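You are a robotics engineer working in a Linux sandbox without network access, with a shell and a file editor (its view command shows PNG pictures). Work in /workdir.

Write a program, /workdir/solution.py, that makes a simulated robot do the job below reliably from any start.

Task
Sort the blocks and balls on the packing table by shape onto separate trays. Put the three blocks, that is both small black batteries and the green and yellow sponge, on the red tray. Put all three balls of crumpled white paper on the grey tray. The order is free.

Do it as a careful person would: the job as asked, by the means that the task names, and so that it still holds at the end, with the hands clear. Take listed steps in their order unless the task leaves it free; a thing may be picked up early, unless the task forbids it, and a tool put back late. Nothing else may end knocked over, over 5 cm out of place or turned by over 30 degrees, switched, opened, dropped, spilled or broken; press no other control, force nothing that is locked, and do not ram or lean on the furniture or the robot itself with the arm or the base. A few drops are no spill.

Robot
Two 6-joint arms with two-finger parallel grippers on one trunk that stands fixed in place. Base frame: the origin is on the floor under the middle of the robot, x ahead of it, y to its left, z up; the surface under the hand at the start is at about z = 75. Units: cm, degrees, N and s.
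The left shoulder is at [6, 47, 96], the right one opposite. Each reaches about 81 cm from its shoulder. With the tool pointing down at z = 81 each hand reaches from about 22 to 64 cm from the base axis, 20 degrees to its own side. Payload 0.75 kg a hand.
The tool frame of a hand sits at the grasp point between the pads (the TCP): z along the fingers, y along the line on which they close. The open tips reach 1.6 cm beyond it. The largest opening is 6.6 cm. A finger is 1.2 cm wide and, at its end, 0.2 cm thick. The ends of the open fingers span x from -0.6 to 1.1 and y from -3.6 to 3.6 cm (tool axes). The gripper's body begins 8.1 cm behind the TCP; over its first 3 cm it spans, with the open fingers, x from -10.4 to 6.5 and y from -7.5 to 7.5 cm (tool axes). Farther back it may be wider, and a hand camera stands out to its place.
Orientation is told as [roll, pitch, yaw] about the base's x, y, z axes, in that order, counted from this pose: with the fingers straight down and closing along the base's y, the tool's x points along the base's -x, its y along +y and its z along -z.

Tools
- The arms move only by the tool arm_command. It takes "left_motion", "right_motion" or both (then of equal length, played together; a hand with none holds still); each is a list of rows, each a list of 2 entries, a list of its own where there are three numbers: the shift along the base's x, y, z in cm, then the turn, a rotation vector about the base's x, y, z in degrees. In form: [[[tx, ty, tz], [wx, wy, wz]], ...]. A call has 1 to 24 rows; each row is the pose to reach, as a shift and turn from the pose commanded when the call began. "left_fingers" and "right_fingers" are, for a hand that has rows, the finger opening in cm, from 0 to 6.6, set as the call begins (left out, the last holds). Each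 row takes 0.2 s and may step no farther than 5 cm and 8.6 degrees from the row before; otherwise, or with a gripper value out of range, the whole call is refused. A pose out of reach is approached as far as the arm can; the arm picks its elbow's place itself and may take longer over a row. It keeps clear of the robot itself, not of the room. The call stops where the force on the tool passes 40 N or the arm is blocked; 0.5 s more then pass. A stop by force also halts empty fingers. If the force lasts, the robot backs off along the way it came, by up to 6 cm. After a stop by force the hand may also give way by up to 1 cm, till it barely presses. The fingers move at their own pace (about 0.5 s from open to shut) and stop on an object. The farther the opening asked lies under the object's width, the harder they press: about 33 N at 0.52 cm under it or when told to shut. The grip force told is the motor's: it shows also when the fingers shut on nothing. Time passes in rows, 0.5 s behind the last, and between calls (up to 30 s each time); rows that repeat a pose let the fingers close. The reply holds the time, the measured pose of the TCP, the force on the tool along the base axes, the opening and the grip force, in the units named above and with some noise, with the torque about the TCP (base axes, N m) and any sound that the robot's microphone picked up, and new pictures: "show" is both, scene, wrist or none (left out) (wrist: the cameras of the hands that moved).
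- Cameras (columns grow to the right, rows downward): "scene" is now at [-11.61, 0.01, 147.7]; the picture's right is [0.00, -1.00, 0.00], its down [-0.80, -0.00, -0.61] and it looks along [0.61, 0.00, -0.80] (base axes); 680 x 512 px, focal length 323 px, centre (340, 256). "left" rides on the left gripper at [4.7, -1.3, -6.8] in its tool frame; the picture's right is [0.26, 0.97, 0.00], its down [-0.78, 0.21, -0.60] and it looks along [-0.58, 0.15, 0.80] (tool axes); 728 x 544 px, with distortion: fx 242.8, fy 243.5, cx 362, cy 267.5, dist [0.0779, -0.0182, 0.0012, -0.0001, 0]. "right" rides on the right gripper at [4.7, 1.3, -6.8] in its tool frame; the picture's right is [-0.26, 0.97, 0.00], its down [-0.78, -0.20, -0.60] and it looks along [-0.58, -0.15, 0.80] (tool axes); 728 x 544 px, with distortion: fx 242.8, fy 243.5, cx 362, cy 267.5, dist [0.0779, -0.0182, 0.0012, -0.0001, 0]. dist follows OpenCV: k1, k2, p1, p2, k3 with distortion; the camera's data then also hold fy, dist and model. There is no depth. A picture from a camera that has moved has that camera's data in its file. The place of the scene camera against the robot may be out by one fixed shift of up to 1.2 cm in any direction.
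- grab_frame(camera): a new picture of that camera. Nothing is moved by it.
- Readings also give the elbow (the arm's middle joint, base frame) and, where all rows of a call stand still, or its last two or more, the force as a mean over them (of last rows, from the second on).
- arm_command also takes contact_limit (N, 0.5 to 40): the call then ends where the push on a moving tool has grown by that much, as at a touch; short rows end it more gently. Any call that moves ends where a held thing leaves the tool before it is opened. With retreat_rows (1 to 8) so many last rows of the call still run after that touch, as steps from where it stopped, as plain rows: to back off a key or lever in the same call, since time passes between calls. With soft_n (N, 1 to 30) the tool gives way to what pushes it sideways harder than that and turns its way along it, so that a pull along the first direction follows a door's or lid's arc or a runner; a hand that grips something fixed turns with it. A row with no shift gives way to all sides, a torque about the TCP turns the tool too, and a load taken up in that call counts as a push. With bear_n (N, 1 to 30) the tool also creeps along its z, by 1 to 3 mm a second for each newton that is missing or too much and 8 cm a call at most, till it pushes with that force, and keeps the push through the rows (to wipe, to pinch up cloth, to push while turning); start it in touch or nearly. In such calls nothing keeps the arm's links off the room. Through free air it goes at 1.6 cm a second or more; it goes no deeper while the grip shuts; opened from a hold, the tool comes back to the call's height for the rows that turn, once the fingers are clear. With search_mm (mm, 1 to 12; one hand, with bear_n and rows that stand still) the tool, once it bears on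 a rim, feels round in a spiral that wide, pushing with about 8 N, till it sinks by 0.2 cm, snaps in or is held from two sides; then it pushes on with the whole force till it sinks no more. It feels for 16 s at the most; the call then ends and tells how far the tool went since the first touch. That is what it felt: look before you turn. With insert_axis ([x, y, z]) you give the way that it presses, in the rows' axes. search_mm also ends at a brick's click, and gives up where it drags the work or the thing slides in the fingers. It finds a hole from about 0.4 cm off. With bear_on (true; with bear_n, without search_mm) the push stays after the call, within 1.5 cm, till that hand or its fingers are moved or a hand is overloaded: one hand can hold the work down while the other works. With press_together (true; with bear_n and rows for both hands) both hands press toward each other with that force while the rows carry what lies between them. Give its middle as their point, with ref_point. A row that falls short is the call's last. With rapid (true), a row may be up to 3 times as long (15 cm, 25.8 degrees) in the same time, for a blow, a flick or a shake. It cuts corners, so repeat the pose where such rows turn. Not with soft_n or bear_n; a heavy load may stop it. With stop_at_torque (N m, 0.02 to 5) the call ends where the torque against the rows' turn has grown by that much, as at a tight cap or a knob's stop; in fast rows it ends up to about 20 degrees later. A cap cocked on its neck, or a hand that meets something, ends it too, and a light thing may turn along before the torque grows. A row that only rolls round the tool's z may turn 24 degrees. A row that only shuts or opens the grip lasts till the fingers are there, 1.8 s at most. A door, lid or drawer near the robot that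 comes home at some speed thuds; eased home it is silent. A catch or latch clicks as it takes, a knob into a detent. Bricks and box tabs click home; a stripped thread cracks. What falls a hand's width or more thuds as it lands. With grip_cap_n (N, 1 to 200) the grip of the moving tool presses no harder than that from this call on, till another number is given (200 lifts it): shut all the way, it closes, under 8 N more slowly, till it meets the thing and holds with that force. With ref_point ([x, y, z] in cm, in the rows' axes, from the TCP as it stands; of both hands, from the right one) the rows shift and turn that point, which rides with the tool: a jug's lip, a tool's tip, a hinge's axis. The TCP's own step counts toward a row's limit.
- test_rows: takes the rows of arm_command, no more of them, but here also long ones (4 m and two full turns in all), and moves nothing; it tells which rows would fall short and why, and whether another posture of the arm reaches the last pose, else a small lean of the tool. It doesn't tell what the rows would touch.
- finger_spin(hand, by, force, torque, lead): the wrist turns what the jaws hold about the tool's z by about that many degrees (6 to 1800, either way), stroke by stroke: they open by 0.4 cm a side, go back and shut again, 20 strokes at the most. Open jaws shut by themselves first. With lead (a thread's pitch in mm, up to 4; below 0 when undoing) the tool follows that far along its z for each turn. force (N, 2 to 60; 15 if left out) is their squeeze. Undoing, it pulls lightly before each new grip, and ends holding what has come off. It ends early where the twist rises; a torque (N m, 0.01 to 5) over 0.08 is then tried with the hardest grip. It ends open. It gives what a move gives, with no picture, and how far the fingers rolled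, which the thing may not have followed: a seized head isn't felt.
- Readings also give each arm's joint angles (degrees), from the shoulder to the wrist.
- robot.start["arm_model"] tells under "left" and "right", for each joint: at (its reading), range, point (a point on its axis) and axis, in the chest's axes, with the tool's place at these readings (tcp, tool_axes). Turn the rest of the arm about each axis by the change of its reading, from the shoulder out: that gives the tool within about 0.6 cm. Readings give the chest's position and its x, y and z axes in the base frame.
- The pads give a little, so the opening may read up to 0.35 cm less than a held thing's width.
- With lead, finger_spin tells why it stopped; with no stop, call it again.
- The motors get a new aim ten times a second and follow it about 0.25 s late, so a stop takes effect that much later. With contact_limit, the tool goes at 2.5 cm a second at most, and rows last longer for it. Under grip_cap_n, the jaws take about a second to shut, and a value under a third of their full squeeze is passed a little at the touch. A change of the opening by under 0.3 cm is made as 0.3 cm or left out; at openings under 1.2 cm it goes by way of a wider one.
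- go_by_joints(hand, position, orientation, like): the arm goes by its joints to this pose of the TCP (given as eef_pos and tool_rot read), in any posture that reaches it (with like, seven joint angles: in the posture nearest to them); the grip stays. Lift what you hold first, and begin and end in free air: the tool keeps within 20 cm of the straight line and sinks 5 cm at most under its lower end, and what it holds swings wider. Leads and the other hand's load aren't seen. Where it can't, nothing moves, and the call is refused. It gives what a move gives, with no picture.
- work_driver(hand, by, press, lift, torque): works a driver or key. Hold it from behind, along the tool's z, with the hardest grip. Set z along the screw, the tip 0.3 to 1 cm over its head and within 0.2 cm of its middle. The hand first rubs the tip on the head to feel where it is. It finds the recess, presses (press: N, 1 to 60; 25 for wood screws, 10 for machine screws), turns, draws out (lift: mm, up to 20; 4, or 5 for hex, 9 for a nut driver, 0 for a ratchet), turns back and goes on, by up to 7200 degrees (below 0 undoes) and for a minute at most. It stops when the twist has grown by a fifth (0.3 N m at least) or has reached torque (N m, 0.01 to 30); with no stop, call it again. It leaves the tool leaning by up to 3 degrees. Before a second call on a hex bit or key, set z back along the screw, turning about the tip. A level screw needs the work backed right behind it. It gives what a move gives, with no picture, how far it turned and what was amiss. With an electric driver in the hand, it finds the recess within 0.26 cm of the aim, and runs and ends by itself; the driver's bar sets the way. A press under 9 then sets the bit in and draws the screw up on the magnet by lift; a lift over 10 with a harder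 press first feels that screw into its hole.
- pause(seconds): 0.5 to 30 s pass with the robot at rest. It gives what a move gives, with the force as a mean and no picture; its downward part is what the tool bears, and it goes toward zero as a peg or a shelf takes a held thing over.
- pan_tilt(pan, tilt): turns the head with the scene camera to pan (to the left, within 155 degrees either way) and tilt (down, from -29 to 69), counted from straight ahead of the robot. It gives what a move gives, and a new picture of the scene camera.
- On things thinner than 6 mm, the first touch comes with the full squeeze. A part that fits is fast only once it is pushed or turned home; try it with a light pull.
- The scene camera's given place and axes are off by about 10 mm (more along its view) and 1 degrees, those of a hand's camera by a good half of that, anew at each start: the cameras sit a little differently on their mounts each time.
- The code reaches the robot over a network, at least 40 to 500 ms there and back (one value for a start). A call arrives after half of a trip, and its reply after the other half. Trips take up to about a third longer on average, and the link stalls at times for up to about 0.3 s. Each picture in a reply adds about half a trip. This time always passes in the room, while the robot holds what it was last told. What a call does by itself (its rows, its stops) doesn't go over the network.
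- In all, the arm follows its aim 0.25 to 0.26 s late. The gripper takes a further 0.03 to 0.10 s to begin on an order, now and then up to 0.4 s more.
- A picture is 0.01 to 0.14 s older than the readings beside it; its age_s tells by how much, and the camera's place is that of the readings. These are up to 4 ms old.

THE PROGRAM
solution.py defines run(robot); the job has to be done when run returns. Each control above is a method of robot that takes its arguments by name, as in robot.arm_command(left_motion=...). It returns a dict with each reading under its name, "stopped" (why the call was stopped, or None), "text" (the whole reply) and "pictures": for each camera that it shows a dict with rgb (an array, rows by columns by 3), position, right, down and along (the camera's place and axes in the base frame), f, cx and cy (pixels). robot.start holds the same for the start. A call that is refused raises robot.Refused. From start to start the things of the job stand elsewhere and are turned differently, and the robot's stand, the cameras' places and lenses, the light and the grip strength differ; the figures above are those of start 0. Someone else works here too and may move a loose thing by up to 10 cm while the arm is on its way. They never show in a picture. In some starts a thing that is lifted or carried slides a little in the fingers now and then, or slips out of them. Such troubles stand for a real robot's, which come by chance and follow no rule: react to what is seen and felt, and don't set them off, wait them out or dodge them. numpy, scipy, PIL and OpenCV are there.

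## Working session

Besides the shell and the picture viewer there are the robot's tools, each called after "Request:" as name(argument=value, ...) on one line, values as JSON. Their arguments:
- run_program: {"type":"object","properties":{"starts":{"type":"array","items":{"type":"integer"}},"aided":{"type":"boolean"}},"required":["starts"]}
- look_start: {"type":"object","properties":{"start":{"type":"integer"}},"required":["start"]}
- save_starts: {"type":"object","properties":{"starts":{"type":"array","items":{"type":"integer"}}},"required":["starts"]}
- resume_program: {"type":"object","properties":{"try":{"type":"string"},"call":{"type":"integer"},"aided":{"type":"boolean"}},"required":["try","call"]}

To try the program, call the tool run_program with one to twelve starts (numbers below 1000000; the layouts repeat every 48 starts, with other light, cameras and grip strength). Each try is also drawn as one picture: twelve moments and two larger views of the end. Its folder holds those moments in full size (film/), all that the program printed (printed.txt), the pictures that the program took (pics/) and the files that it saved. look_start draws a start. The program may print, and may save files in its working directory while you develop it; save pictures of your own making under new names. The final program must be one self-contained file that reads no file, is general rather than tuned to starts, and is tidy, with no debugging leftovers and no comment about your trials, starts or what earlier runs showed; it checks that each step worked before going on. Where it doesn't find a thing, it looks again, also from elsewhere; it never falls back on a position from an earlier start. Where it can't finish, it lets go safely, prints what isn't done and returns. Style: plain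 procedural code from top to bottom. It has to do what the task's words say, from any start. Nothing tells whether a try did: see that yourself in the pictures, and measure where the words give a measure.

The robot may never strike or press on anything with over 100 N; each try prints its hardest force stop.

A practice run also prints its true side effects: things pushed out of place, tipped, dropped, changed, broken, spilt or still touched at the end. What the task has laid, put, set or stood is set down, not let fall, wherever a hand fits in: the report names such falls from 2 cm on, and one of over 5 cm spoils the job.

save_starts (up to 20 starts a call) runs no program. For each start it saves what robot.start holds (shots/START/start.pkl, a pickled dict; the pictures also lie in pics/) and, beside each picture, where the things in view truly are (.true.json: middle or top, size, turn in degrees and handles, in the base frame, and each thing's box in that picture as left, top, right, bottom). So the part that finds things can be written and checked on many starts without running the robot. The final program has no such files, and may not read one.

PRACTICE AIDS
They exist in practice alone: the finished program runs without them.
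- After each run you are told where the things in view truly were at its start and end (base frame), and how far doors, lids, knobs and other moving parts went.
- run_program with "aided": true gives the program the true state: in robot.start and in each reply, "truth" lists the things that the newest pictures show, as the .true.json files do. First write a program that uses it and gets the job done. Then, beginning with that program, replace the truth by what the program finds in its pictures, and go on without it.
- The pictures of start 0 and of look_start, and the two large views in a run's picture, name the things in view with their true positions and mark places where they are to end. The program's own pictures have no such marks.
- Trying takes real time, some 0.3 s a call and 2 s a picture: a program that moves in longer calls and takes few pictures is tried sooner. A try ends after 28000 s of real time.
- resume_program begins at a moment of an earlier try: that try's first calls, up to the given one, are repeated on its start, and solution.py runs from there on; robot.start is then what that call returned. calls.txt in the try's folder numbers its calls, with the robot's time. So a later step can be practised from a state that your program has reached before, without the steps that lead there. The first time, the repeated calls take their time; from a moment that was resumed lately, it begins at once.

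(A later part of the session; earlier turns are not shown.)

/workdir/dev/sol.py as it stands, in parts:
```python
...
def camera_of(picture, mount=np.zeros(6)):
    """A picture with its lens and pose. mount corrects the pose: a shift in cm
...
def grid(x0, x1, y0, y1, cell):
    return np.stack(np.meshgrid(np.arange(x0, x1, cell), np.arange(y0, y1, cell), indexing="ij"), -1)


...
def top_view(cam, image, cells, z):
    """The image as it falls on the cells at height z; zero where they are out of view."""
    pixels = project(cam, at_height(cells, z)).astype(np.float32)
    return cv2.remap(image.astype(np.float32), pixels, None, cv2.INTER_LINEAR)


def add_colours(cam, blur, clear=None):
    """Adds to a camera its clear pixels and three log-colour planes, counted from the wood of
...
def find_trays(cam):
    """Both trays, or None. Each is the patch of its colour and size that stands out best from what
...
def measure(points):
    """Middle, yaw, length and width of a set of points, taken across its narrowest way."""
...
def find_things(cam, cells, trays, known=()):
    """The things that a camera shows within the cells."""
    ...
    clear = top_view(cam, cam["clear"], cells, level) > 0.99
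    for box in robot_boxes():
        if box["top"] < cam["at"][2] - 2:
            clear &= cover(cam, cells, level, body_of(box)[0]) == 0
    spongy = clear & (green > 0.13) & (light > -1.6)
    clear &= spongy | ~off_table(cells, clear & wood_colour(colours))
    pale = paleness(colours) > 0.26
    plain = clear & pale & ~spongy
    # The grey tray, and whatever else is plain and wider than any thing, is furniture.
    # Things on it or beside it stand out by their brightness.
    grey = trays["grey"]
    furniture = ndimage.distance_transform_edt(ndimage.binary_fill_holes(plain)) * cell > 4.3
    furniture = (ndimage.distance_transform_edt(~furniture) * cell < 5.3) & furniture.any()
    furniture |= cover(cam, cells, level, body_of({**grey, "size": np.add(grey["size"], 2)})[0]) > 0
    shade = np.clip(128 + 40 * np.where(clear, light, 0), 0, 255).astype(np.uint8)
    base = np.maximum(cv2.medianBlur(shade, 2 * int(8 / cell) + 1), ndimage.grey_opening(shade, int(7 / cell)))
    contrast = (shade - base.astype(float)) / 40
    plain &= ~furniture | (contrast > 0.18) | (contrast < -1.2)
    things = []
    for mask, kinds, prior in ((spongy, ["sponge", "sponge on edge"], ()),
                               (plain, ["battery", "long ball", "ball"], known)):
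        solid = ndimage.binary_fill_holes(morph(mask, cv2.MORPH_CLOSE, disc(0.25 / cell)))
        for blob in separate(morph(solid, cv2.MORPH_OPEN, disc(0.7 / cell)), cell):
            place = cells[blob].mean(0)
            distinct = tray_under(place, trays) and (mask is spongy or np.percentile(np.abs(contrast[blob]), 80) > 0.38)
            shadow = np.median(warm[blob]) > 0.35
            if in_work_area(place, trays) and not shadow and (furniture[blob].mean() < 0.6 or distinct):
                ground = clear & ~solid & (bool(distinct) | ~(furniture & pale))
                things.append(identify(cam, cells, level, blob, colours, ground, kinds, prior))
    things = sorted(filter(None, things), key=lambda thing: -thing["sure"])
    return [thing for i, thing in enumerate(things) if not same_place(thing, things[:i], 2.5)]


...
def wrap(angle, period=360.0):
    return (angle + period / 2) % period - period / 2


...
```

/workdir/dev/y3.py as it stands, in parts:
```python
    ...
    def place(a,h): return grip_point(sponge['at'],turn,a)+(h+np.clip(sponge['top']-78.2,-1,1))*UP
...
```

Request:
run_program(starts=[147,151,152,159,160,163], aided=true)

```text
start 147: the program ran to its end; ended at 324 s after 184 calls; force stops 0; side effects: none; picture: runs/081_start147/film.png
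truly, at the start (base frame, cm): printer battery middle [25.4, -25.4, 76.5], turned 7.0 degrees; red tray top [60.0, -15.0, 75.3], turned -90.0 degrees; printer battery middle [38.3, 5.1, 76.5], turned -167.0 degrees; sponge middle [41.8, -42.6, 76.6]; crumpled wrapper middle [25.1, 18.8, 77.0], turned 17.0 degrees; grey tray top [58.0, 6.5, 75.4], turned -90.0 degrees; paper ball middle [26.6, -12.8, 77.2], turned 51.0 degrees; paper ball middle [34.5, 28.4, 77.2], turned -41.0 degrees; mailer box left flap middle [60.7, -30.4, 80.8], turned to 180.1 degrees (shut 0.0, open 180.0); red tray middle [60.0, -15.0, 77.5], turned -90.0 degrees; long wrapped lamp middle [60.6, -37.3, 77.4], turned -89.0 degrees; short wrapped lamp middle [59.3, -42.3, 77.4], turned -88.0 degrees; mailer box middle [61.0, -44.2, 78.0], turned -88.0 degrees; long wrapped lamp middle [61.1, -46.5, 77.4], turned -88.0 degrees; long wrapped lamp middle [61.8, -51.1, 77.4], turned -88.0 degrees; mailer box right flap middle [61.7, -57.4, 82.6], turned to 152.0 degrees (shut 0.0, open 180.0)
truly, at the end (base frame, cm): printer battery middle [59.2, -10.6, 76.9], turned -62.0 degrees; red tray top [60.0, -15.0, 75.3], turned -90.0 degrees; printer battery middle [53.3, -18.8, 76.9], turned 121.0 degrees; sponge middle [41.8, -42.6, 76.6]; crumpled wrapper middle [25.1, 18.8, 77.0], turned 17.0 degrees; grey tray top [58.0, 6.5, 75.4], turned -90.0 degrees; paper ball middle [26.6, -12.8, 77.2], turned 51.0 degrees; paper ball middle [34.5, 28.4, 77.2], turned -41.0 degrees; mailer box right flap middle [61.7, -57.4, 82.6], turned to 152.0 degrees (shut 0.0, open 180.0); short wrapped lamp middle [59.3, -42.3, 77.4], turned -88.0 degrees; long wrapped lamp middle [61.1, -46.5, 77.4], turned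 -88.0 degrees; long wrapped lamp middle [61.8, -51.1, 77.4], turned -88.0 degrees; mailer box middle [61.0, -44.2, 78.0], turned -88.0 degrees; parcel scale middle [59.5, 41.5, 75.9], turned -90.0 degrees; long wrapped lamp middle [60.6, -37.3, 77.4], turned -89.0 degrees; mailer box left flap middle [60.7, -30.4, 80.8], turned to 180.1 degrees (shut 0.0, open 180.0)
truly, parts that move: mailer box left flap turns from 0 (shut) to 180 (open) degrees: 180.1 at the start, 180.1 to 180.1 on the way, 180.1 at the end; mailer box right flap turns from 0 (shut) to 180 (open) degrees: 152 at the start, 152 to 152 on the way, 152 at the end; parcel scale tare button slides from 0 (shut) to 2 (open) mm: -0 at the start, -0 to -0 on the way, -0 at the end
edge step 0 21.75
CASE 20.9 123 true [([20.7, -0.9, 76.5], 25.0)]
  done after 3
edge step 0 22.25
CASE 21.3 90 true [([21.4, 1.8, 76.5], 180.0)]
  done after 1
Done: the blocks are on the red tray, the balls on the grey tray.

start 151: the program ran to its end; ended at 311 s after 223 calls; force stops 0; side effects: none; picture: runs/081_start151/film.png
truly, at the start (base frame, cm): printer battery middle [24.1, -20.6, 76.5], turned 24.0 degrees; red tray top [60.0, -15.0, 75.3], turned -90.0 degrees; printer battery middle [36.6, 2.1, 76.5], turned 165.0 degrees; sponge middle [32.2, -33.1, 76.6]; crumpled wrapper middle [33.4, 15.6, 77.0], turned 148.0 degrees; grey tray top [58.0, 6.5, 75.4], turned -90.0 degrees; paper ball middle [25.8, -6.4, 77.2], turned 4.0 degrees; paper ball middle [36.2, 30.7, 77.2], turned -74.0 degrees; green pass sticker middle [50.0, 20.1, 75.1], turned -90.0 degrees; grey tray middle [58.0, 6.5, 76.5], turned -90.0 degrees; green pass sticker middle [55.0, 20.5, 75.1], turned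 -80.0 degrees; sticker sheet middle [55.0, 20.5, 75.0], turned -86.0 degrees; mailer box left flap middle [60.7, -30.4, 80.8], turned to 180.1 degrees (shut 0.0, open 180.0); parcel scale tare button middle [48.8, 34.0, 76.9], slid to -0.0 (shut 0.0, open 0.2); green pass sticker middle [60.0, 20.8, 75.1], turned -70.0 degrees; red tray middle [60.0, -15.0, 77.5], turned -90.0 degrees
truly, at the end (base frame, cm): printer battery middle [20.1, -15.7, 76.5], turned 12.0 degrees; red tray top [60.0, -15.0, 75.3], turned -90.0 degrees; printer battery middle [26.5, 2.4, 76.5], turned 174.0 degrees; sponge middle [32.2, -33.1, 76.6]; crumpled wrapper middle [33.4, 15.6, 77.0], turned 148.0 degrees; grey tray top [58.0, 6.5, 75.4], turned -90.0 degrees; paper ball middle [25.8, -6.4, 77.2], turned 4.0 degrees; paper ball middle [36.2, 30.7, 77.2], turned -74.0 degrees; mailer box right flap middle [61.7, -57.4, 82.6], turned to 152.0 degrees (shut 0.0, open 180.0); short wrapped lamp middle [59.3, -42.3, 77.4], turned -88.0 degrees; long wrapped lamp middle [61.1, -46.5, 77.4], turned -88.0 degrees; long wrapped lamp middle [61.8, -51.2, 77.4], turned -88.0 degrees; mailer box middle [60.9, -44.2, 78.0], turned -88.0 degrees; parcel scale middle [59.5, 41.5, 75.9], turned -90.0 degrees; long wrapped lamp middle [60.6, -37.3, 77.4], turned -89.0 degrees; mailer box left flap middle [60.7, -30.4, 80.8], turned to 180.1 degrees (shut 0.0, open 180.0)
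truly, parts that move: mailer box left flap turns from 0 (shut) to 180 (open) degrees: 180.1 at the start, 180.1 to 180.1 on the way, 180.1 at the end; parcel scale tare button slides from 0 (shut) to 2 (open) mm: -0 at the start, -0 to -0 on the way, -0 at the end; mailer box right flap turns from 0 (shut) to 180 (open) degrees: 152 at the start, 152 to 152 on the way, 152 at the end
edge step 0 20.5
CASE 20.9 123 true [([20.7, -15.6, 76.5], 19.0)]
  not seen
edge step 0 21.5
CASE 21.3 90 true [([20.1, -15.7, 76.5], 12.0), ([21.5, 3.7, 76.5], 174.0)]
  not seen
Done: the blocks are on the red tray, the balls on the grey tray.

start 152: the program ran to its end; ended at 173 s after 96 calls; force stops 0; side effects: none; picture: runs/081_start152/film.png
truly, at the start (base frame, cm): printer battery middle [29.9, -23.6, 76.5], turned 137.0 degrees; red tray top [55.0, -5.0, 75.3], turned -90.0 degrees; printer battery middle [26.1, 17.6, 76.5], turned -107.0 degrees; sponge middle [34.4, -35.5, 76.6]; crumpled wrapper middle [34.4, 29.1, 77.0], turned -127.0 degrees; grey tray top [53.0, 16.5, 75.4], turned -90.0 degrees; paper ball middle [25.8, 5.9, 77.2], turned 52.0 degrees; paper ball middle [28.7, 41.9, 77.2], turned -146.0 degrees; green pass sticker middle [45.0, 30.1, 75.1], turned -90.0 degrees; green pass sticker middle [50.0, 30.5, 75.1], turned -80.0 degrees; sticker sheet middle [50.0, 30.5, 75.0], turned -86.0 degrees; grey tray middle [53.0, 16.5, 76.5], turned -90.0 degrees; parcel scale tare button middle [43.8, 44.0, 76.9], slid to -0.0 (shut 0.0, open 0.2); green pass sticker middle [55.0, 30.8, 75.1], turned -70.0 degrees; mailer box left flap middle [55.7, -20.4, 80.8], turned to 180.1 degrees (shut 0.0, open 180.0); red tray middle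 [55.0, -5.0, 77.5], turned -90.0 degrees
truly, at the end (base frame, cm): printer battery middle [21.6, -6.4, 76.5], turned 179.0 degrees; red tray top [55.0, -5.0, 75.3], turned -90.0 degrees; printer battery middle [26.1, 17.6, 76.5], turned -107.0 degrees; sponge middle [34.4, -35.5, 76.6]; crumpled wrapper middle [34.4, 29.1, 77.0], turned -127.0 degrees; grey tray top [53.0, 16.5, 75.4], turned -90.0 degrees; paper ball middle [25.8, 5.9, 77.2], turned 52.0 degrees; paper ball middle [28.7, 41.9, 77.2], turned -146.0 degrees; mailer box right flap middle [56.7, -47.4, 82.6], turned to 152.0 degrees (shut 0.0, open 180.0); parcel scale middle [54.5, 51.5, 75.9], turned -90.0 degrees; long wrapped lamp middle [56.8, -41.2, 77.4], turned -88.0 degrees; long wrapped lamp middle [56.1, -36.5, 77.4], turned -88.0 degrees; green pass sticker middle [45.0, 30.1, 75.1], turned -90.0 degrees; short wrapped lamp middle [54.3, -32.3, 77.4], turned -88.0 degrees; blue bin middle [59.9, -68.2, 81.5], turned -96.0 degrees; mailer box middle [55.9, -34.2, 78.0], turned -88.0 degrees
truly, parts that move: parcel scale tare button slides from 0 (shut) to 2 (open) mm: -0 at the start, -0 to -0 on the way, -0 at the end; mailer box left flap turns from 0 (shut) to 180 (open) degrees: 180.1 at the start, 180.1 to 180.1 on the way, 180.1 at the end; mailer box right flap turns from 0 (shut) to 180 (open) degrees: 152 at the start, 152 to 152 on the way, 152 at the end
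edge step -1 20.75
setup failed
edge step -1 21.0
CASE 21.3 90 true [([21.6, -6.4, 76.5], 179.0)]
  not seen
Done: the blocks are on the red tray, the balls on the grey tray.

start 159: the program ran to its end; ended at 261 s after 174 calls; force stops 0; side effects: none; picture: runs/081_start159/film.png
truly, at the start (base frame, cm): printer battery middle [26.1, -14.6, 76.5], turned -153.0 degrees; red tray top [67.9, -13.5, 75.3], turned -80.0 degrees; printer battery middle [30.5, 10.8, 76.5], turned 180.0 degrees; sponge middle [39.3, -31.6, 76.6]; crumpled wrapper middle [35.9, 21.9, 77.0], turned 105.0 degrees; grey tray top [63.0, 11.5, 75.4], turned -90.0 degrees; paper ball middle [35.5, -0.7, 77.2], turned 6.0 degrees; paper ball middle [41.7, 35.2, 77.2], turned 28.0 degrees; green pass sticker middle [55.0, 25.1, 75.1], turned -90.0 degrees; green pass sticker middle [60.0, 25.5, 75.1], turned -80.0 degrees; sticker sheet middle [60.0, 25.5, 75.0], turned -86.0 degrees; grey tray middle [63.0, 11.5, 76.5], turned -90.0 degrees; mailer box left flap middle [65.7, -25.4, 80.8], turned to 180.1 degrees (shut 0.0, open 180.0); green pass sticker middle [65.0, 25.8, 75.1], turned -70.0 degrees; red tray middle [67.9, -13.5, 77.5], turned -80.0 degrees; long wrapped lamp middle [65.6, -32.3, 77.4], turned -89.0 degrees
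truly, at the end (base frame, cm): printer battery middle [59.3, -15.5, 76.9], turned -83.0 degrees; red tray top [67.6, -12.9, 75.3], turned -81.0 degrees; printer battery middle [57.3, -8.1, 76.9], turned 114.0 degrees; sponge middle [39.3, -31.6, 76.6]; crumpled wrapper middle [35.9, 21.9, 77.0], turned 105.0 degrees; grey tray top [63.0, 11.5, 75.4], turned -90.0 degrees; paper ball middle [35.5, -0.7, 77.2], turned 6.0 degrees; paper ball middle [41.7, 35.2, 77.2], turned 28.0 degrees; mailer box right flap middle [66.7, -52.4, 82.6], turned to 152.0 degrees (shut 0.0, open 180.0); long wrapped lamp middle [66.8, -46.1, 77.4], turned -88.0 degrees; parcel scale middle [64.5, 46.5, 75.9], turned -90.0 degrees; short wrapped lamp middle [64.3, -37.3, 77.4], turned -88.0 degrees; long wrapped lamp middle [66.1, -41.5, 77.4], turned -88.0 degrees; mailer box middle [66.0, -39.2, 78.0], turned -88.0 degrees
truly, parts that move: mailer box left flap turns from 0 (shut) to 180 (open) degrees: 180.1 at the start, 180.1 to 180.1 on the way, 180.1 at the end; mailer box right flap turns from 0 (shut) to 180 (open) degrees: 152 at the start, 152 to 152 on the way, 152 at the end; parcel scale tare button slides from 0 (shut) to 2 (open) mm: -0 at the start, -0 to -0 on the way, -0 at the end
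edge step 1 22.0
CASE 24.8 140 true [([24.6, -5.1, 76.5], -131.0)]
  done after 2
edge step 1 22.75
CASE 25.3 70 true [([24.8, -1.4, 76.5], 153.0)]
  done after 1
Done: the blocks are on the red tray, the balls on the grey tray.

start 160: the program ran to its end; ended at 265 s after 179 calls; force stops 0; side effects: none; picture: runs/081_start160/film.png
truly, at the start (base frame, cm): printer battery middle [31.7, -12.9, 76.5], turned -8.0 degrees; red tray top [60.0, -10.0, 75.3], turned -90.0 degrees; printer battery middle [26.6, 14.0, 76.5], turned -136.0 degrees; sponge middle [41.0, -38.7, 76.6]; crumpled wrapper middle [41.2, 9.7, 77.0], turned 101.0 degrees; grey tray top [58.0, 11.5, 75.4], turned -90.0 degrees; paper ball middle [32.6, 1.8, 77.2], turned -76.0 degrees; paper ball middle [30.8, 29.9, 77.2], turned -123.0 degrees; mailer box left flap middle [60.7, -25.4, 80.8], turned to 180.1 degrees (shut 0.0, open 180.0); red tray middle [60.0, -10.0, 77.5], turned -90.0 degrees; long wrapped lamp middle [60.6, -32.3, 77.4], turned -89.0 degrees; short wrapped lamp middle [59.3, -37.3, 77.4], turned -88.0 degrees; mailer box middle [60.9, -39.2, 78.0], turned -88.0 degrees; long wrapped lamp middle [61.1, -41.5, 77.4], turned -88.0 degrees; green pass sticker middle [50.0, 25.1, 75.1], turned -90.0 degrees; grey tray middle [58.0, 11.5, 76.5], turned -90.0 degrees
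truly, at the end (base frame, cm): printer battery middle [52.1, -5.6, 76.9], turned -47.0 degrees; red tray top [60.0, -10.0, 75.3], turned -90.0 degrees; printer battery middle [50.8, -14.5, 76.9], turned 120.0 degrees; sponge middle [41.0, -38.7, 76.6]; crumpled wrapper middle [41.2, 9.7, 77.0], turned 101.0 degrees; grey tray top [58.0, 11.5, 75.4], turned -90.0 degrees; paper ball middle [32.6, 1.8, 77.2], turned -76.0 degrees; paper ball middle [30.8, 29.9, 77.2], turned -123.0 degrees; mailer box right flap middle [61.7, -52.4, 82.6], turned to 152.0 degrees (shut 0.0, open 180.0); long wrapped lamp middle [61.8, -46.2, 77.4], turned -88.0 degrees; long wrapped lamp middle [61.1, -41.5, 77.4], turned -88.0 degrees; short wrapped lamp middle [59.3, -37.3, 77.4], turned -88.0 degrees; parcel scale middle [59.5, 46.5, 75.9], turned -90.0 degrees; mailer box middle [60.9, -39.2, 78.0], turned -88.0 degrees; long wrapped lamp middle [60.6, -32.3, 77.4], turned -89.0 degrees; green pass sticker middle [50.0, 25.1, 75.1], turned -90.0 degrees
truly, parts that move: mailer box left flap turns from 0 (shut) to 180 (open) degrees: 180.1 at the start, 180.1 to 180.1 on the way, 180.1 at the end; mailer box right flap turns from 0 (shut) to 180 (open) degrees: 152 at the start, 152 to 152 on the way, 152 at the end; parcel scale tare button slides from 0 (shut) to 2 (open) mm: -0 at the start, -0 to -0 on the way, -0 at the end
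edge step 0 22.0
CASE 20.7 140 true [([21.2, -7.2, 76.5], 40.0)]
  done after 1
edge step 0 22.0
CASE 21.2 70 true [([21.3, -1.1, 76.5], 160.0)]
  done after 2
Done: the blocks are on the red tray, the balls on the grey tray.

start 163: the program ran to its end; ended at 317 s after 185 calls; force stops 0; side effects: none; picture: runs/081_start163/film.png
truly, at the start (base frame, cm): printer battery middle [23.7, -3.3, 76.5], turned -132.0 degrees; red tray top [61.3, -8.6, 75.3], turned 94.0 degrees; printer battery middle [24.1, 10.6, 76.5], turned 14.0 degrees; sponge middle [32.2, -21.2, 76.6]; crumpled wrapper middle [28.4, 23.1, 77.0], turned 9.0 degrees; grey tray top [58.0, 16.5, 75.4], turned -90.0 degrees; paper ball middle [33.2, 3.4, 77.2], turned 102.0 degrees; paper ball middle [38.2, 19.0, 77.2], turned 165.0 degrees; green pass sticker middle [50.0, 30.1, 75.1], turned -90.0 degrees; green pass sticker middle [55.0, 30.5, 75.1], turned -80.0 degrees; sticker sheet middle [55.0, 30.5, 75.0], turned -86.0 degrees; parcel scale tare button middle [48.8, 44.0, 76.9], slid to -0.0 (shut 0.0, open 0.2); green pass sticker middle [60.0, 30.8, 75.1], turned -70.0 degrees; grey tray middle [58.0, 16.5, 76.5], turned -90.0 degrees; parcel scale middle [59.5, 51.5, 75.9], turned -90.0 degrees; marker pen middle [71.0, 32.0, 75.9], turned -70.0 degrees
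truly, at the end (base frame, cm): printer battery middle [52.9, -8.8, 76.9], turned 121.0 degrees; red tray top [61.3, -8.6, 75.3], turned 94.0 degrees; printer battery middle [50.5, -3.6, 76.9], turned -71.0 degrees; sponge middle [32.2, -21.2, 76.6]; crumpled wrapper middle [28.4, 23.1, 77.0], turned 9.0 degrees; grey tray top [58.0, 16.5, 75.4], turned -90.0 degrees; paper ball middle [33.2, 3.4, 77.2], turned 102.0 degrees; paper ball middle [38.2, 19.0, 77.2], turned 165.0 degrees; mailer box right flap middle [61.7, -47.4, 82.6], turned to 152.0 degrees (shut 0.0, open 180.0); parcel scale middle [59.5, 51.5, 75.9], turned -90.0 degrees; long wrapped lamp middle [61.8, -41.2, 77.4], turned -88.0 degrees; green pass sticker middle [50.0, 30.1, 75.1], turned -90.0 degrees; long wrapped lamp middle [61.1, -36.5, 77.4], turned -88.0 degrees; short wrapped lamp middle [59.3, -32.3, 77.4], turned -88.0 degrees; blue bin middle [64.9, -68.2, 81.5], turned -96.0 degrees; mailer box middle [60.9, -34.2, 78.0], turned -88.0 degrees
truly, parts that move: parcel scale tare button slides from 0 (shut) to 2 (open) mm: -0 at the start, -0 to -0 on the way, -0 at the end; mailer box left flap turns from 0 (shut) to 180 (open) degrees: 180.1 at the start, 180.1 to 180.1 on the way, 180.1 at the end; mailer box right flap turns from 0 (shut) to 180 (open) degrees: 152 at the start, 152 to 152 on the way, 152 at the end
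edge step 0 21.0
CASE 20.7 140 true [([21.5, -4.8, 76.5], -138.0)]
  done after 1
edge step 0 22.0
CASE 21.2 70 true [([21.3, -1.6, 76.5], -20.0)]
  done after 2
Done: the blocks are on the red tray, the balls on the grey tray.
```

```bash
cd /workdir && for s in 151 152; do echo == $s; grep -v "^  #\|FIT_MOUNT\|REALIGN" runs/081_start$s/trace.txt | sed -E "s/\(\{'red.*\}, [0-9]+, //; s/'(sponge|long ball|ball)\[[^']*', ?//g" | cut -c1-230; done; sed -n '/^CASE/,/^SURVEY/p' runs/081_start152/trace.txt | head -40 | cut -c1-180
```

```text
== 151
SURVEY 'todo', ['battery[34.49, 2.4]y75 s4.0 v0.99 c34/3', 'long ball[22.63, -20.54]y-62 s0.7 v0.73 c25/4'], 'done', [])
ALIGN_SCENE (True, [0.79, 0.61])
SURVEY 'todo', ['battery[35.33, 3.05]y76 s4.0 v0.98 c34/3', 'battery[23.52, -20.06]y-66 s1.2 v0.82 c29/3'], 'done', [])
CASE 20.9 123 (np.float64(14.156679388063544), 'right', array([114.10059768,  14.        ,  10.        ]), array([123.,  14.,  20.]), array([ 20.9, -16. ]))
SIGHT battery[25.04, -20.92]y-60 s4.0 v0.99 c25/5
SIGHT battery[24.65, -21.14]y-57 s4.0 v0.95 c23/5
HOME_IN ([24.51, -21.22], [123.0, 12.0, 10.0])
SINK 0.06
TAKE ([24.48, -21.27, 77.36], [124.0, 12.0, 10.0])
SINK 0.04
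SURVEY 'todo', ['battery[35.79, 2.47]y75 s4.0 v1.00 c34/3', 'ball[35.05, 31.11]y51 s4.0 v0.98 c14/9'], 'done', [])
SEARCH 'todo', ['battery[35.79, 2.47]y75 s4.0 v1.00 c34/3', 'battery[20.2, -17.84]y-66 s4.0 v0.81 c26/2'], 'done', [])
PLAN battery[20.2, -17.84]y-66 s4.0 v0.81 c26/2 right via=None o0 cost 29.4 grip [114.0, 16.0, 20.0] put [57.3, -16.7] [31.0, 12.0, 0.0]
SIGHT battery[21.31, -16.45]y-70 s4.0 v0.57 c16/1
SIGHT battery[20.97, -16.63]y-70 s4.0 v0.46 c13/1
HOME_IN ([20.84, -16.68], [110.0, 16.0, 20.0])
SINK 0.66
TAKE None
SURVEY 'todo', ['battery[36.28, 3.07]y74 s4.0 v0.99 c34/3', 'ball[35.6, 31.78]y52 s4.0 v0.99 c14/9'], 'done', [])
SEARCH 'todo', ['battery[36.28, 3.07]y74 s4.0 v0.99 c34/3', 'battery[64.38, 3.75]y-80 s4.0 v0.90 c43/13'], 'done', [])
SURVEY 'todo', ['battery[36.29, 3.07]y74 s4.0 v0.99 c34/3', 'ball[35.57, 31.77]y52 s4.0 v0.98 c14/9'], 'done', [])
CASE 21.3 90 (np.float64(8.613938401435284), 'left', array([254.3696011,  -4.       ,   0.       ]), array([270.,  -4., -20.]), array([21.3,  4. ]))
SIGHT battery[35.64, 2.68]y78 s4.0 v0.99 c26/5
SIGHT battery[36.3, 2.99]y80 s4.0 v0.99 c25/5
HOME_IN ([36.49, 2.95], [260.0, -4.0, 0.0])
SINK -0.2
TAKE ([36.31, 3.12, 76.95], [-100.0, -5.0, -0.0])
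SINK 0.25
SURVEY 'todo', ['battery[21.2, 4.33]y86 s4.0 v0.43 c16/2', 'battery[20.41, -15.4]y-75 s2.4 v0.24 c9/2'], 'done', [])
PLAN battery[21.2, 4.33]y86 s4.0 v0.43 c16/2 left via=('left', 0) o0 cost 9.8 grip [266.0, 4.0, -20.0] put [35.5, -1.5] [-120.0, 6.0, 0.0]
SIGHT battery[20.24, 3.1]y88 s4.0 v0.71 c22/1
SIGHT None
HOME_IN None
TAKE None
SURVEY 'todo', ['battery[20.4, -15.41]y-75 s4.0 v0.24 c9/2', 'battery[26.41, 3.07]y84 s4.0 v0.99 c30/4'], 'done', [])
SEARCH 'todo', ['battery[20.4, -15.41]y-75 s4.0 v0.24 c9/2', 'battery[26.41, 3.07]y84 s4.0 v0.99 c30/4'], 'done', [])
== 152
SURVEY 'todo', ['battery[28.16, -23.18]y47 s4.0 v0.92 c29/3', 'battery[23.99, 17.69]y-14 s2.4 v0.80 c27/3', 'ball[23.82, 6.22]y5 s0.5 v0.95 c16/5'], 'done', [])
ALIGN_SCENE (True, [0.75, -0.2])
SURVEY 'todo', ['battery[24.85, 17.45]y-16 s4.0 v0.90 c29/4', 'battery[28.91, -23.32]y47 s4.0 v0.91 c29/3', 'long ball[33.25, 29.1]y52 s3.6 v1.00 c32/6'], 'done', [])
CASE 20.9 123 (np.float64(13.2468522783571), 'right', array([47.1764064, 12.       ,  0.       ]), array([123.,  12.,  20.]), array([20.9, -4. ]))
SIGHT battery[29.7, -23.14]y47 s4.0 v0.99 c27/4
SIGHT None
HOME_IN None
TAKE None
SURVEY 'todo', ['battery[24.9, 17.45]y-17 s4.0 v0.91 c29/4', 'battery[36.63, -20.71]y45 s4.0 v1.00 c32/3'], 'done', [])
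CASE 21.3 90 (np.float64(8.510032237577056), 'right', array([44.65384653, -6.        ,  0.        ]), array([90., -6., 20.]), array([21.3, -6. ]))
SIGHT battery[37.52, -20.58]y47 s4.0 v0.98 c25/5
SIGHT battery[37.48, -20.79]y47 s4.0 v0.98 c25/5
HOME_IN ([37.51, -20.82], [47.0, -6.0, 0.0])
SINK 0.01
TAKE ([37.34, -20.73, 77.01], [47.0, -6.0, 0.0])
SINK 0.01
SURVEY 'todo', ['battery[25.36, 17.4]y-15 s4.0 v0.95 c29/4', 'long ball[33.66, 29.03]y52 s4.0 v0.99 c31/6'], 'done', [])
SEARCH 'todo', ['battery[25.36, 17.4]y-15 s4.0 v0.95 c29/4', 'battery[40.5, 55.42]y-79 s4.0 v1.00 c47/32'], 'done', [])
CASE 20.9 123 (np.float64(13.2468522783571), 'right', array([47.1764064, 12.       ,  0.       ]), array([123.,  12.,  20.]), array([20.9, -4. ]))
  #16 r 8 [-5.7, 26.5, -10.9] {'right_fingers': 6.6} -> [27.28, -25.51, 92.34] [46.0, 14.0, -0.0] F [2.0, 0.0, 8.0] w 6.59 0.0  
  #17 r 3 [-0.0, 0.4, -4.1] {'right_fingers': 6.6} -> [27.34, -25.02, 88.3] [48.0, 12.0, 0.0] F [0.0, 0.0, 6.0] w 6.59 0.1  
  #18 grab_frame {'camera': 'right'}
FIT_MOUNT [-0.35, -0.54, -0.3, -0.24, 0.26, -0.26]
SIGHT battery[29.7, -23.14]y47 s4.0 v0.99 c27/4
  #19 r 6 [1.9, 1.4, -7.2] {'right_fingers': 6.6} -> [28.84, -23.93, 80.76] [47.0, 10.0, 0.0] F [-7.0, -6.0, 3.0] w 6.59 0.0  
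  #20 r 1 [0.4, 0.2, 0.3]  -> [29.33, -23.69, 81.0] [47.0, 10.0, 0.0] F [-8.0, -7.0, 1.0] w 6.59 0.1  
  #21 grab_frame {'camera': 'right'}
FIT_MOUNT [-0.36, -0.54, -0.3, -0.24, 0.18, -0.24]
SIGHT None
HOME_IN None
TAKE None
  #22 r 3 [0.0, 0.0, 0.0] {'right_fingers': 6.6} -> [29.41, -23.64, 81.04] [47.0, 10.0, 0.0] F [-6.0, -5.0, 2.0] w 6.59 0.1  
  #23 r 5 [0.0, 0.0, 5.0]  -> [29.19, -23.96, 84.96] [47.0, 8.0, 0.0] F [0.0, -2.0, -10.0] w 6.59 0.1  
  #24 r 2 [0.0, 0.0, 1.0]  -> [29.25, -23.86, 86.06] [47.0, 9.0, -0.0] F [0.0, -1.0, -11.0] w 6.59 0.0  
  #25 r 1 [0.0, 0.0, 1.9]  -> [29.27, -23.86, 87.9] [47.0, 9.0, -0.0] F [-1.0, -1.0, -10.0] w 6.59 0.0  
  #26 r 9 [3.7, -28.1, 15.1] {'right_fingers': 6.6} -> [33.33, -51.43, 104.08] [0.0, 2.0, 0.0] F [-10.0, 2.0, -7.0] w 6.59 0.1  
  #27 grab_frame {'camera': 'scene'}
SURVEY ({'red': [54.2, -4.6, -0.0], 'grey': [52.3, 17.2, -0.7]}, 10, 'todo', ['sponge[33.44, -35.14]y14 s4.0 v1.00 c74/4', 'battery[24.9, 17.45]y-17 s4.0 v0.91 c29/4', 'ball[24.81,
CASE 21.3 90 (np.float64(8.510032237577056), 'right', array([44.65384653, -6.        ,  0.        ]), array([90., -6., 20.]), array([21.3, -6. ]))
  #28 r 9 [4.2, 31.6, -12.6] {'right_fingers': 6.6} -> [37.32, -20.44, 91.19] [44.0, -6.0, 0.0] F [-12.0, -10.0, -3.0] w 6.59 0.0  
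  #29 r 2 [0.2, 0.6, -2.8] {'right_fingers': 6.6} -> [37.74, -19.48, 88.9] [45.0, -6.0, -0.0] F [3.0, 1.0, 6.0] w 6.59 0.0  
  #30 r 1 [-0.2, -0.5, -0.5]  -> [37.52, -19.88, 88.2] [45.0, -6.0, 0.0] F [4.0, 4.0, 5.0] w 6.59 0.0  
  #31 grab_frame {'camera': 'right'}
SIGHT battery[37.52, -20.58]y47 s4.0 v0.98 c25/5
  #32 r 5 [0.3, -0.3, -7.2] {'right_fingers': 6.6} -> [37.74, -20.07, 81.25] [47.0, -6.0, 0.0] F [2.0, 4.0, 6.0] w 6.59 0.0  
  #33 grab_frame {'camera': 'right'}
SIGHT battery[37.48, -20.79]y47 s4.0 v0.98 c25/5
HOME_IN ([37.51, -20.82], [47.0, -6.0, 0.0])
REALIGN_SCENE ([1.63, -0.31], [1.19, -0.26], [21.74, -6.05])
  #34 r 1 [0.1, -0.5, -0.3]  -> [37.96, -20.57, 80.82] [47.0, -6.0, -0.0] F [1.0, 1.0, 4.0] w 6.59 0.0  
  #35 r 3 [-0.2, -0.0, -1.0]  -> [37.71, -20.82, 79.89] [47.0, -6.0, -0.0] F [3.0, 3.0, 6.0] w 6.59 0.1  
  #36 r 3 [-0.1, 0.2, -1.0]  -> [37.74, -20.74, 78.84] [47.0, -6.0, -0.0] F [2.0, 0.0, 5.0] w 6.59 0.0  
  #37 r 3 [-0.2, -0.0, -1.0]  -> [37.63, -20.7, 77.89] [47.0, -6.0, -0.0] F [5.0, 2.0, 5.0] w 6.59 0.1  
  #38 r 2 [-0.1, -0.1, -0.7]  -> [37.43, -20.72, 77.21] [47.0, -6.0, 0.0] F [3.0, 2.0, 6.0] w 6.59 0.1  
SINK 0.01
  #39 r 6 [0.0, 0.0, 0.0] {'grip_cap_n': 20, 'right_fingers': 0.0} -> [37.34, -20.73, 77.01] [47.0, -6.0, 0.0] F [4.0, 3.0, 6.0] w 3.94 19.0  
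  #40 r 6 [0.0, 0.0, 9.0]  -> [36.88, -21.2, 84.28] [47.0, -8.0, 1.0] F [-2.0, -0.0, -9.0] w 3.94 19.4  
  #41 r 2 [0.0, 0.0, 1.7]  -> [36.93, -21.16, 85.94] [47.0, -8.0, 1.0] F [-2.0, -1.0, -11.0] w 3.94 19.4  
```

```bash
cd /workdir && cat > dev/z3.py <<'E'
import sys,json,pickle,glob; sys.path.insert(0,'/workdir/dev')
import numpy as np, cv2
import sol as S
def load(run):
    log=pickle.load(open(f'runs/{run}/log.pkl','rb'))
    for n,k,d in log:
        for p in d['pictures'].values(): p['rgb']=cv2.imdecode(p['png'],1)
    return log
def th(t): return t and f"{t['kind']}{np.round(t['at'],1)}y{S.wrap(t['yaw'],180):.0f} s{t['sure']:.1f} v{t['shown']:.2f} c{t['covered']:.0f}/{t['clash']:.0f}"
if __name__=='__main__':
    rows=[]
    for run in('081_start151','081_start152'):
        log=load(run); sc=[i for i,(n,k,d) in enumerate(log) if k.get('camera')=='scene']; print(run,sc,[i for i,(n,k,d) in enumerate(log) if k.get('camera') in('left','right')])
        i=sc[2] if '151' in run else sc[-1]
        rows.append(cv2.resize(log[i][2]['pictures']['scene']['rgb'][260:350,260:480],None,fx=4,fy=4,interpolation=cv2.INTER_CUBIC))
    cv2.imwrite('dev/m0.png',np.clip(np.vstack(rows)[...,::-1]*1.5,0,255))
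E
python3 dev/z3.py
```

```text
081_start151 [4, 16, 47, 103, 140, 178, 187] [6, 8, 11, 13, 19, 21, 49, 51, 53, 55, 57, 59, 61, 63, 67, 69, 71, 73, 75, 77, 79, 81, 86, 88, 105, 107, 109, 111, 113, 115, 117, 119, 123, 125, 127, 129, 131, 133, 135, 137, 144, 146, 181, 183, 189, 191, 193, 195, 197, 199, 201, 203, 207, 209, 211, 213, 215, 217, 219, 221]
081_start152 [4, 15, 27, 61] [6, 8, 11, 13, 18, 21, 31, 33, 63, 65, 67, 69, 71, 73, 75, 77, 81, 83, 85, 87, 89, 91, 93, 95][ WARN:0@1.552] global loadsave.cpp:1063 imwrite_ Unsupported depth image for selected encoder is fallbacked to CV_8U.
```

View /workdir/dev/m0.png

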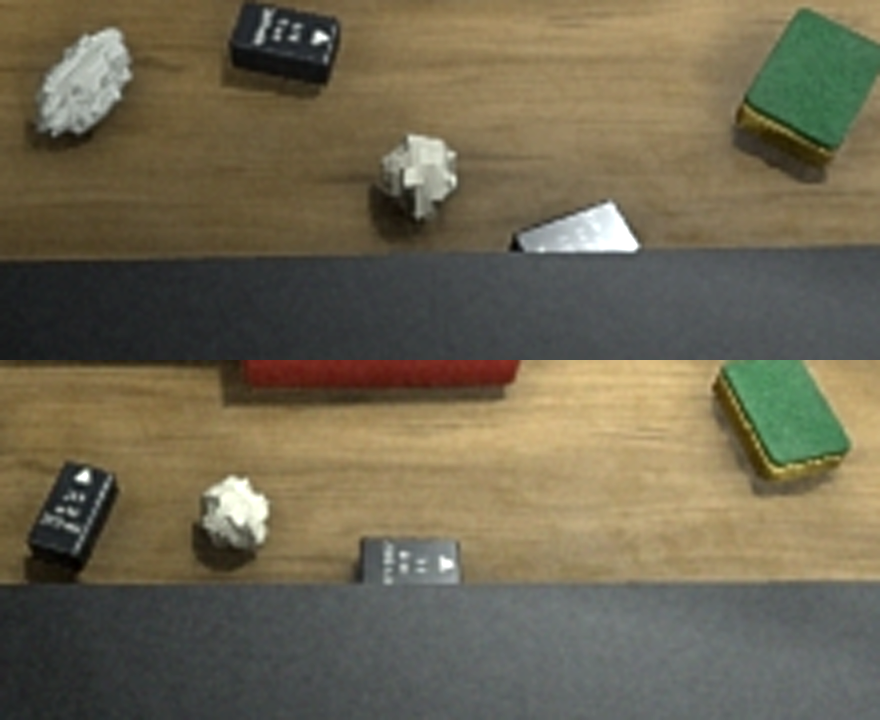

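```bash
cd /workdir && cat > dev/z4.py <<'E'
from z3 import *
import inspect
src=inspect.getsource(S.find_things).replace("    things = []\n","    things = []; DBG.update(locals())\n").replace("            if in_work_area","            if DBG.get('v') and place[0]<26: print('   blob',place.round(1),round(blob.sum()*cell**2,1),np.round(measure(cells[blob])[2:],1),'furn',furniture[blob].mean().round(2),'warm',np.median(warm[blob]).round(2))\n            if in_work_area")
S.DBG={'v':1}; exec(src,S.__dict__)
rows=[]
for run,i,shift in(('081_start151',47,[1.25,0.03]),('081_start151',103,[1.7,0.6]),('081_start152',61,[1.19,-0.26])):
    log=load(run); cam=S.camera_of(log[i][2]['pictures']['scene']); cam['at'][:2]+=shift; S.add_colours(cam,0.7); trays=S.find_trays(cam)
    cells=S.grid(12,90,-66,66,.25)
    print(run,i,[th(t) for t in S.find_things(cam,cells,trays,[]) if t['at'][0]<26]); D=S.DBG
    tv=S.top_view(cam,cam['rgb'],cells,78.0); cr=(slice(0,90),slice(140,340))
    m=np.dstack([D['plain'],D['furniture'],~D['clear']])*255
    rows.append(np.hstack([tv[cr][::-1,::-1]*1.5,m[cr][::-1,::-1]]))
cv2.imwrite('dev/m0.png',cv2.resize(np.clip(np.vstack(rows),0,255).astype(np.uint8)[...,::-1],None,fx=3,fy=3,interpolation=0))
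E
cd dev && sed -i "s#f'runs/#f'/workdir/runs/#" z3.py && cd .. && PYTHONPATH=dev python3 dev/z4.py
```

```text
Traceback (most recent call last):
  File "/workdir/dev/z4.py", line 1, in <module>
    from z3 import *
  File "/workdir/dev/z3.py", line 2, in <module>
    import numpy as np, cv2
ModuleNotFoundError: No module named 'cv2'
```

View /workdir/dev/m0.png

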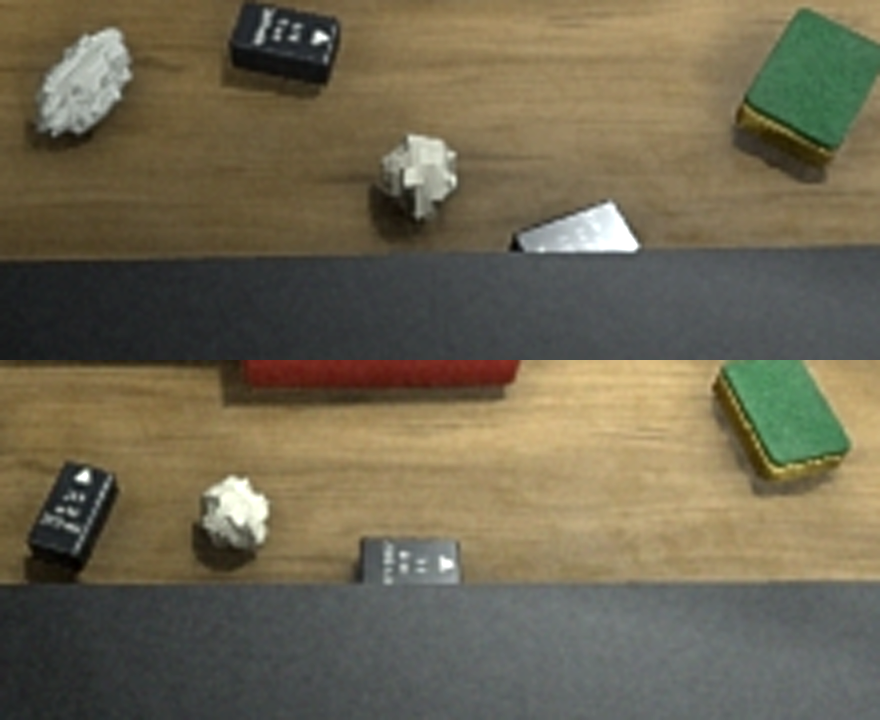

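```bash
cd /workdir && python3 dev/z4.py
```

```text
   blob [ 22.  -16.8] 9.6 [4.7 2.2] furn 0.0 warm -0.58
   blob [25.1 -6.3] 21.1 [5.8 4.5] furn 0.0 warm -0.43
081_start151 47 ['ball[25.4 -6.4]y-0 s4.0 v0.99 c15/6']
   blob [ 21.9 -16.5] 8.8 [4.7 2. ] furn 0.0 warm -0.57
   blob [25.7 -5.7] 20.4 [5.1 4.6] furn 0.0 warm -0.43
081_start151 103 ['ball[25.9 -5.8]y-41 s4.0 v0.97 c15/6']
   blob [22.  -6.4] 14.8 [6.8 2. ] furn 0.0 warm -0.57
   blob [25.3 17.3] 30.9 [7.3 4.6] furn 0.0 warm -0.57
   blob [24.9  5.9] 21.4 [5.5 4.2] furn 0.0 warm -0.42
081_start152 61 ['ball[25.2  6. ]y4 s4.0 v1.00 c16/6', 'battery[25.4 17.4]y-16 s3.3 v0.95 c29/4']
```

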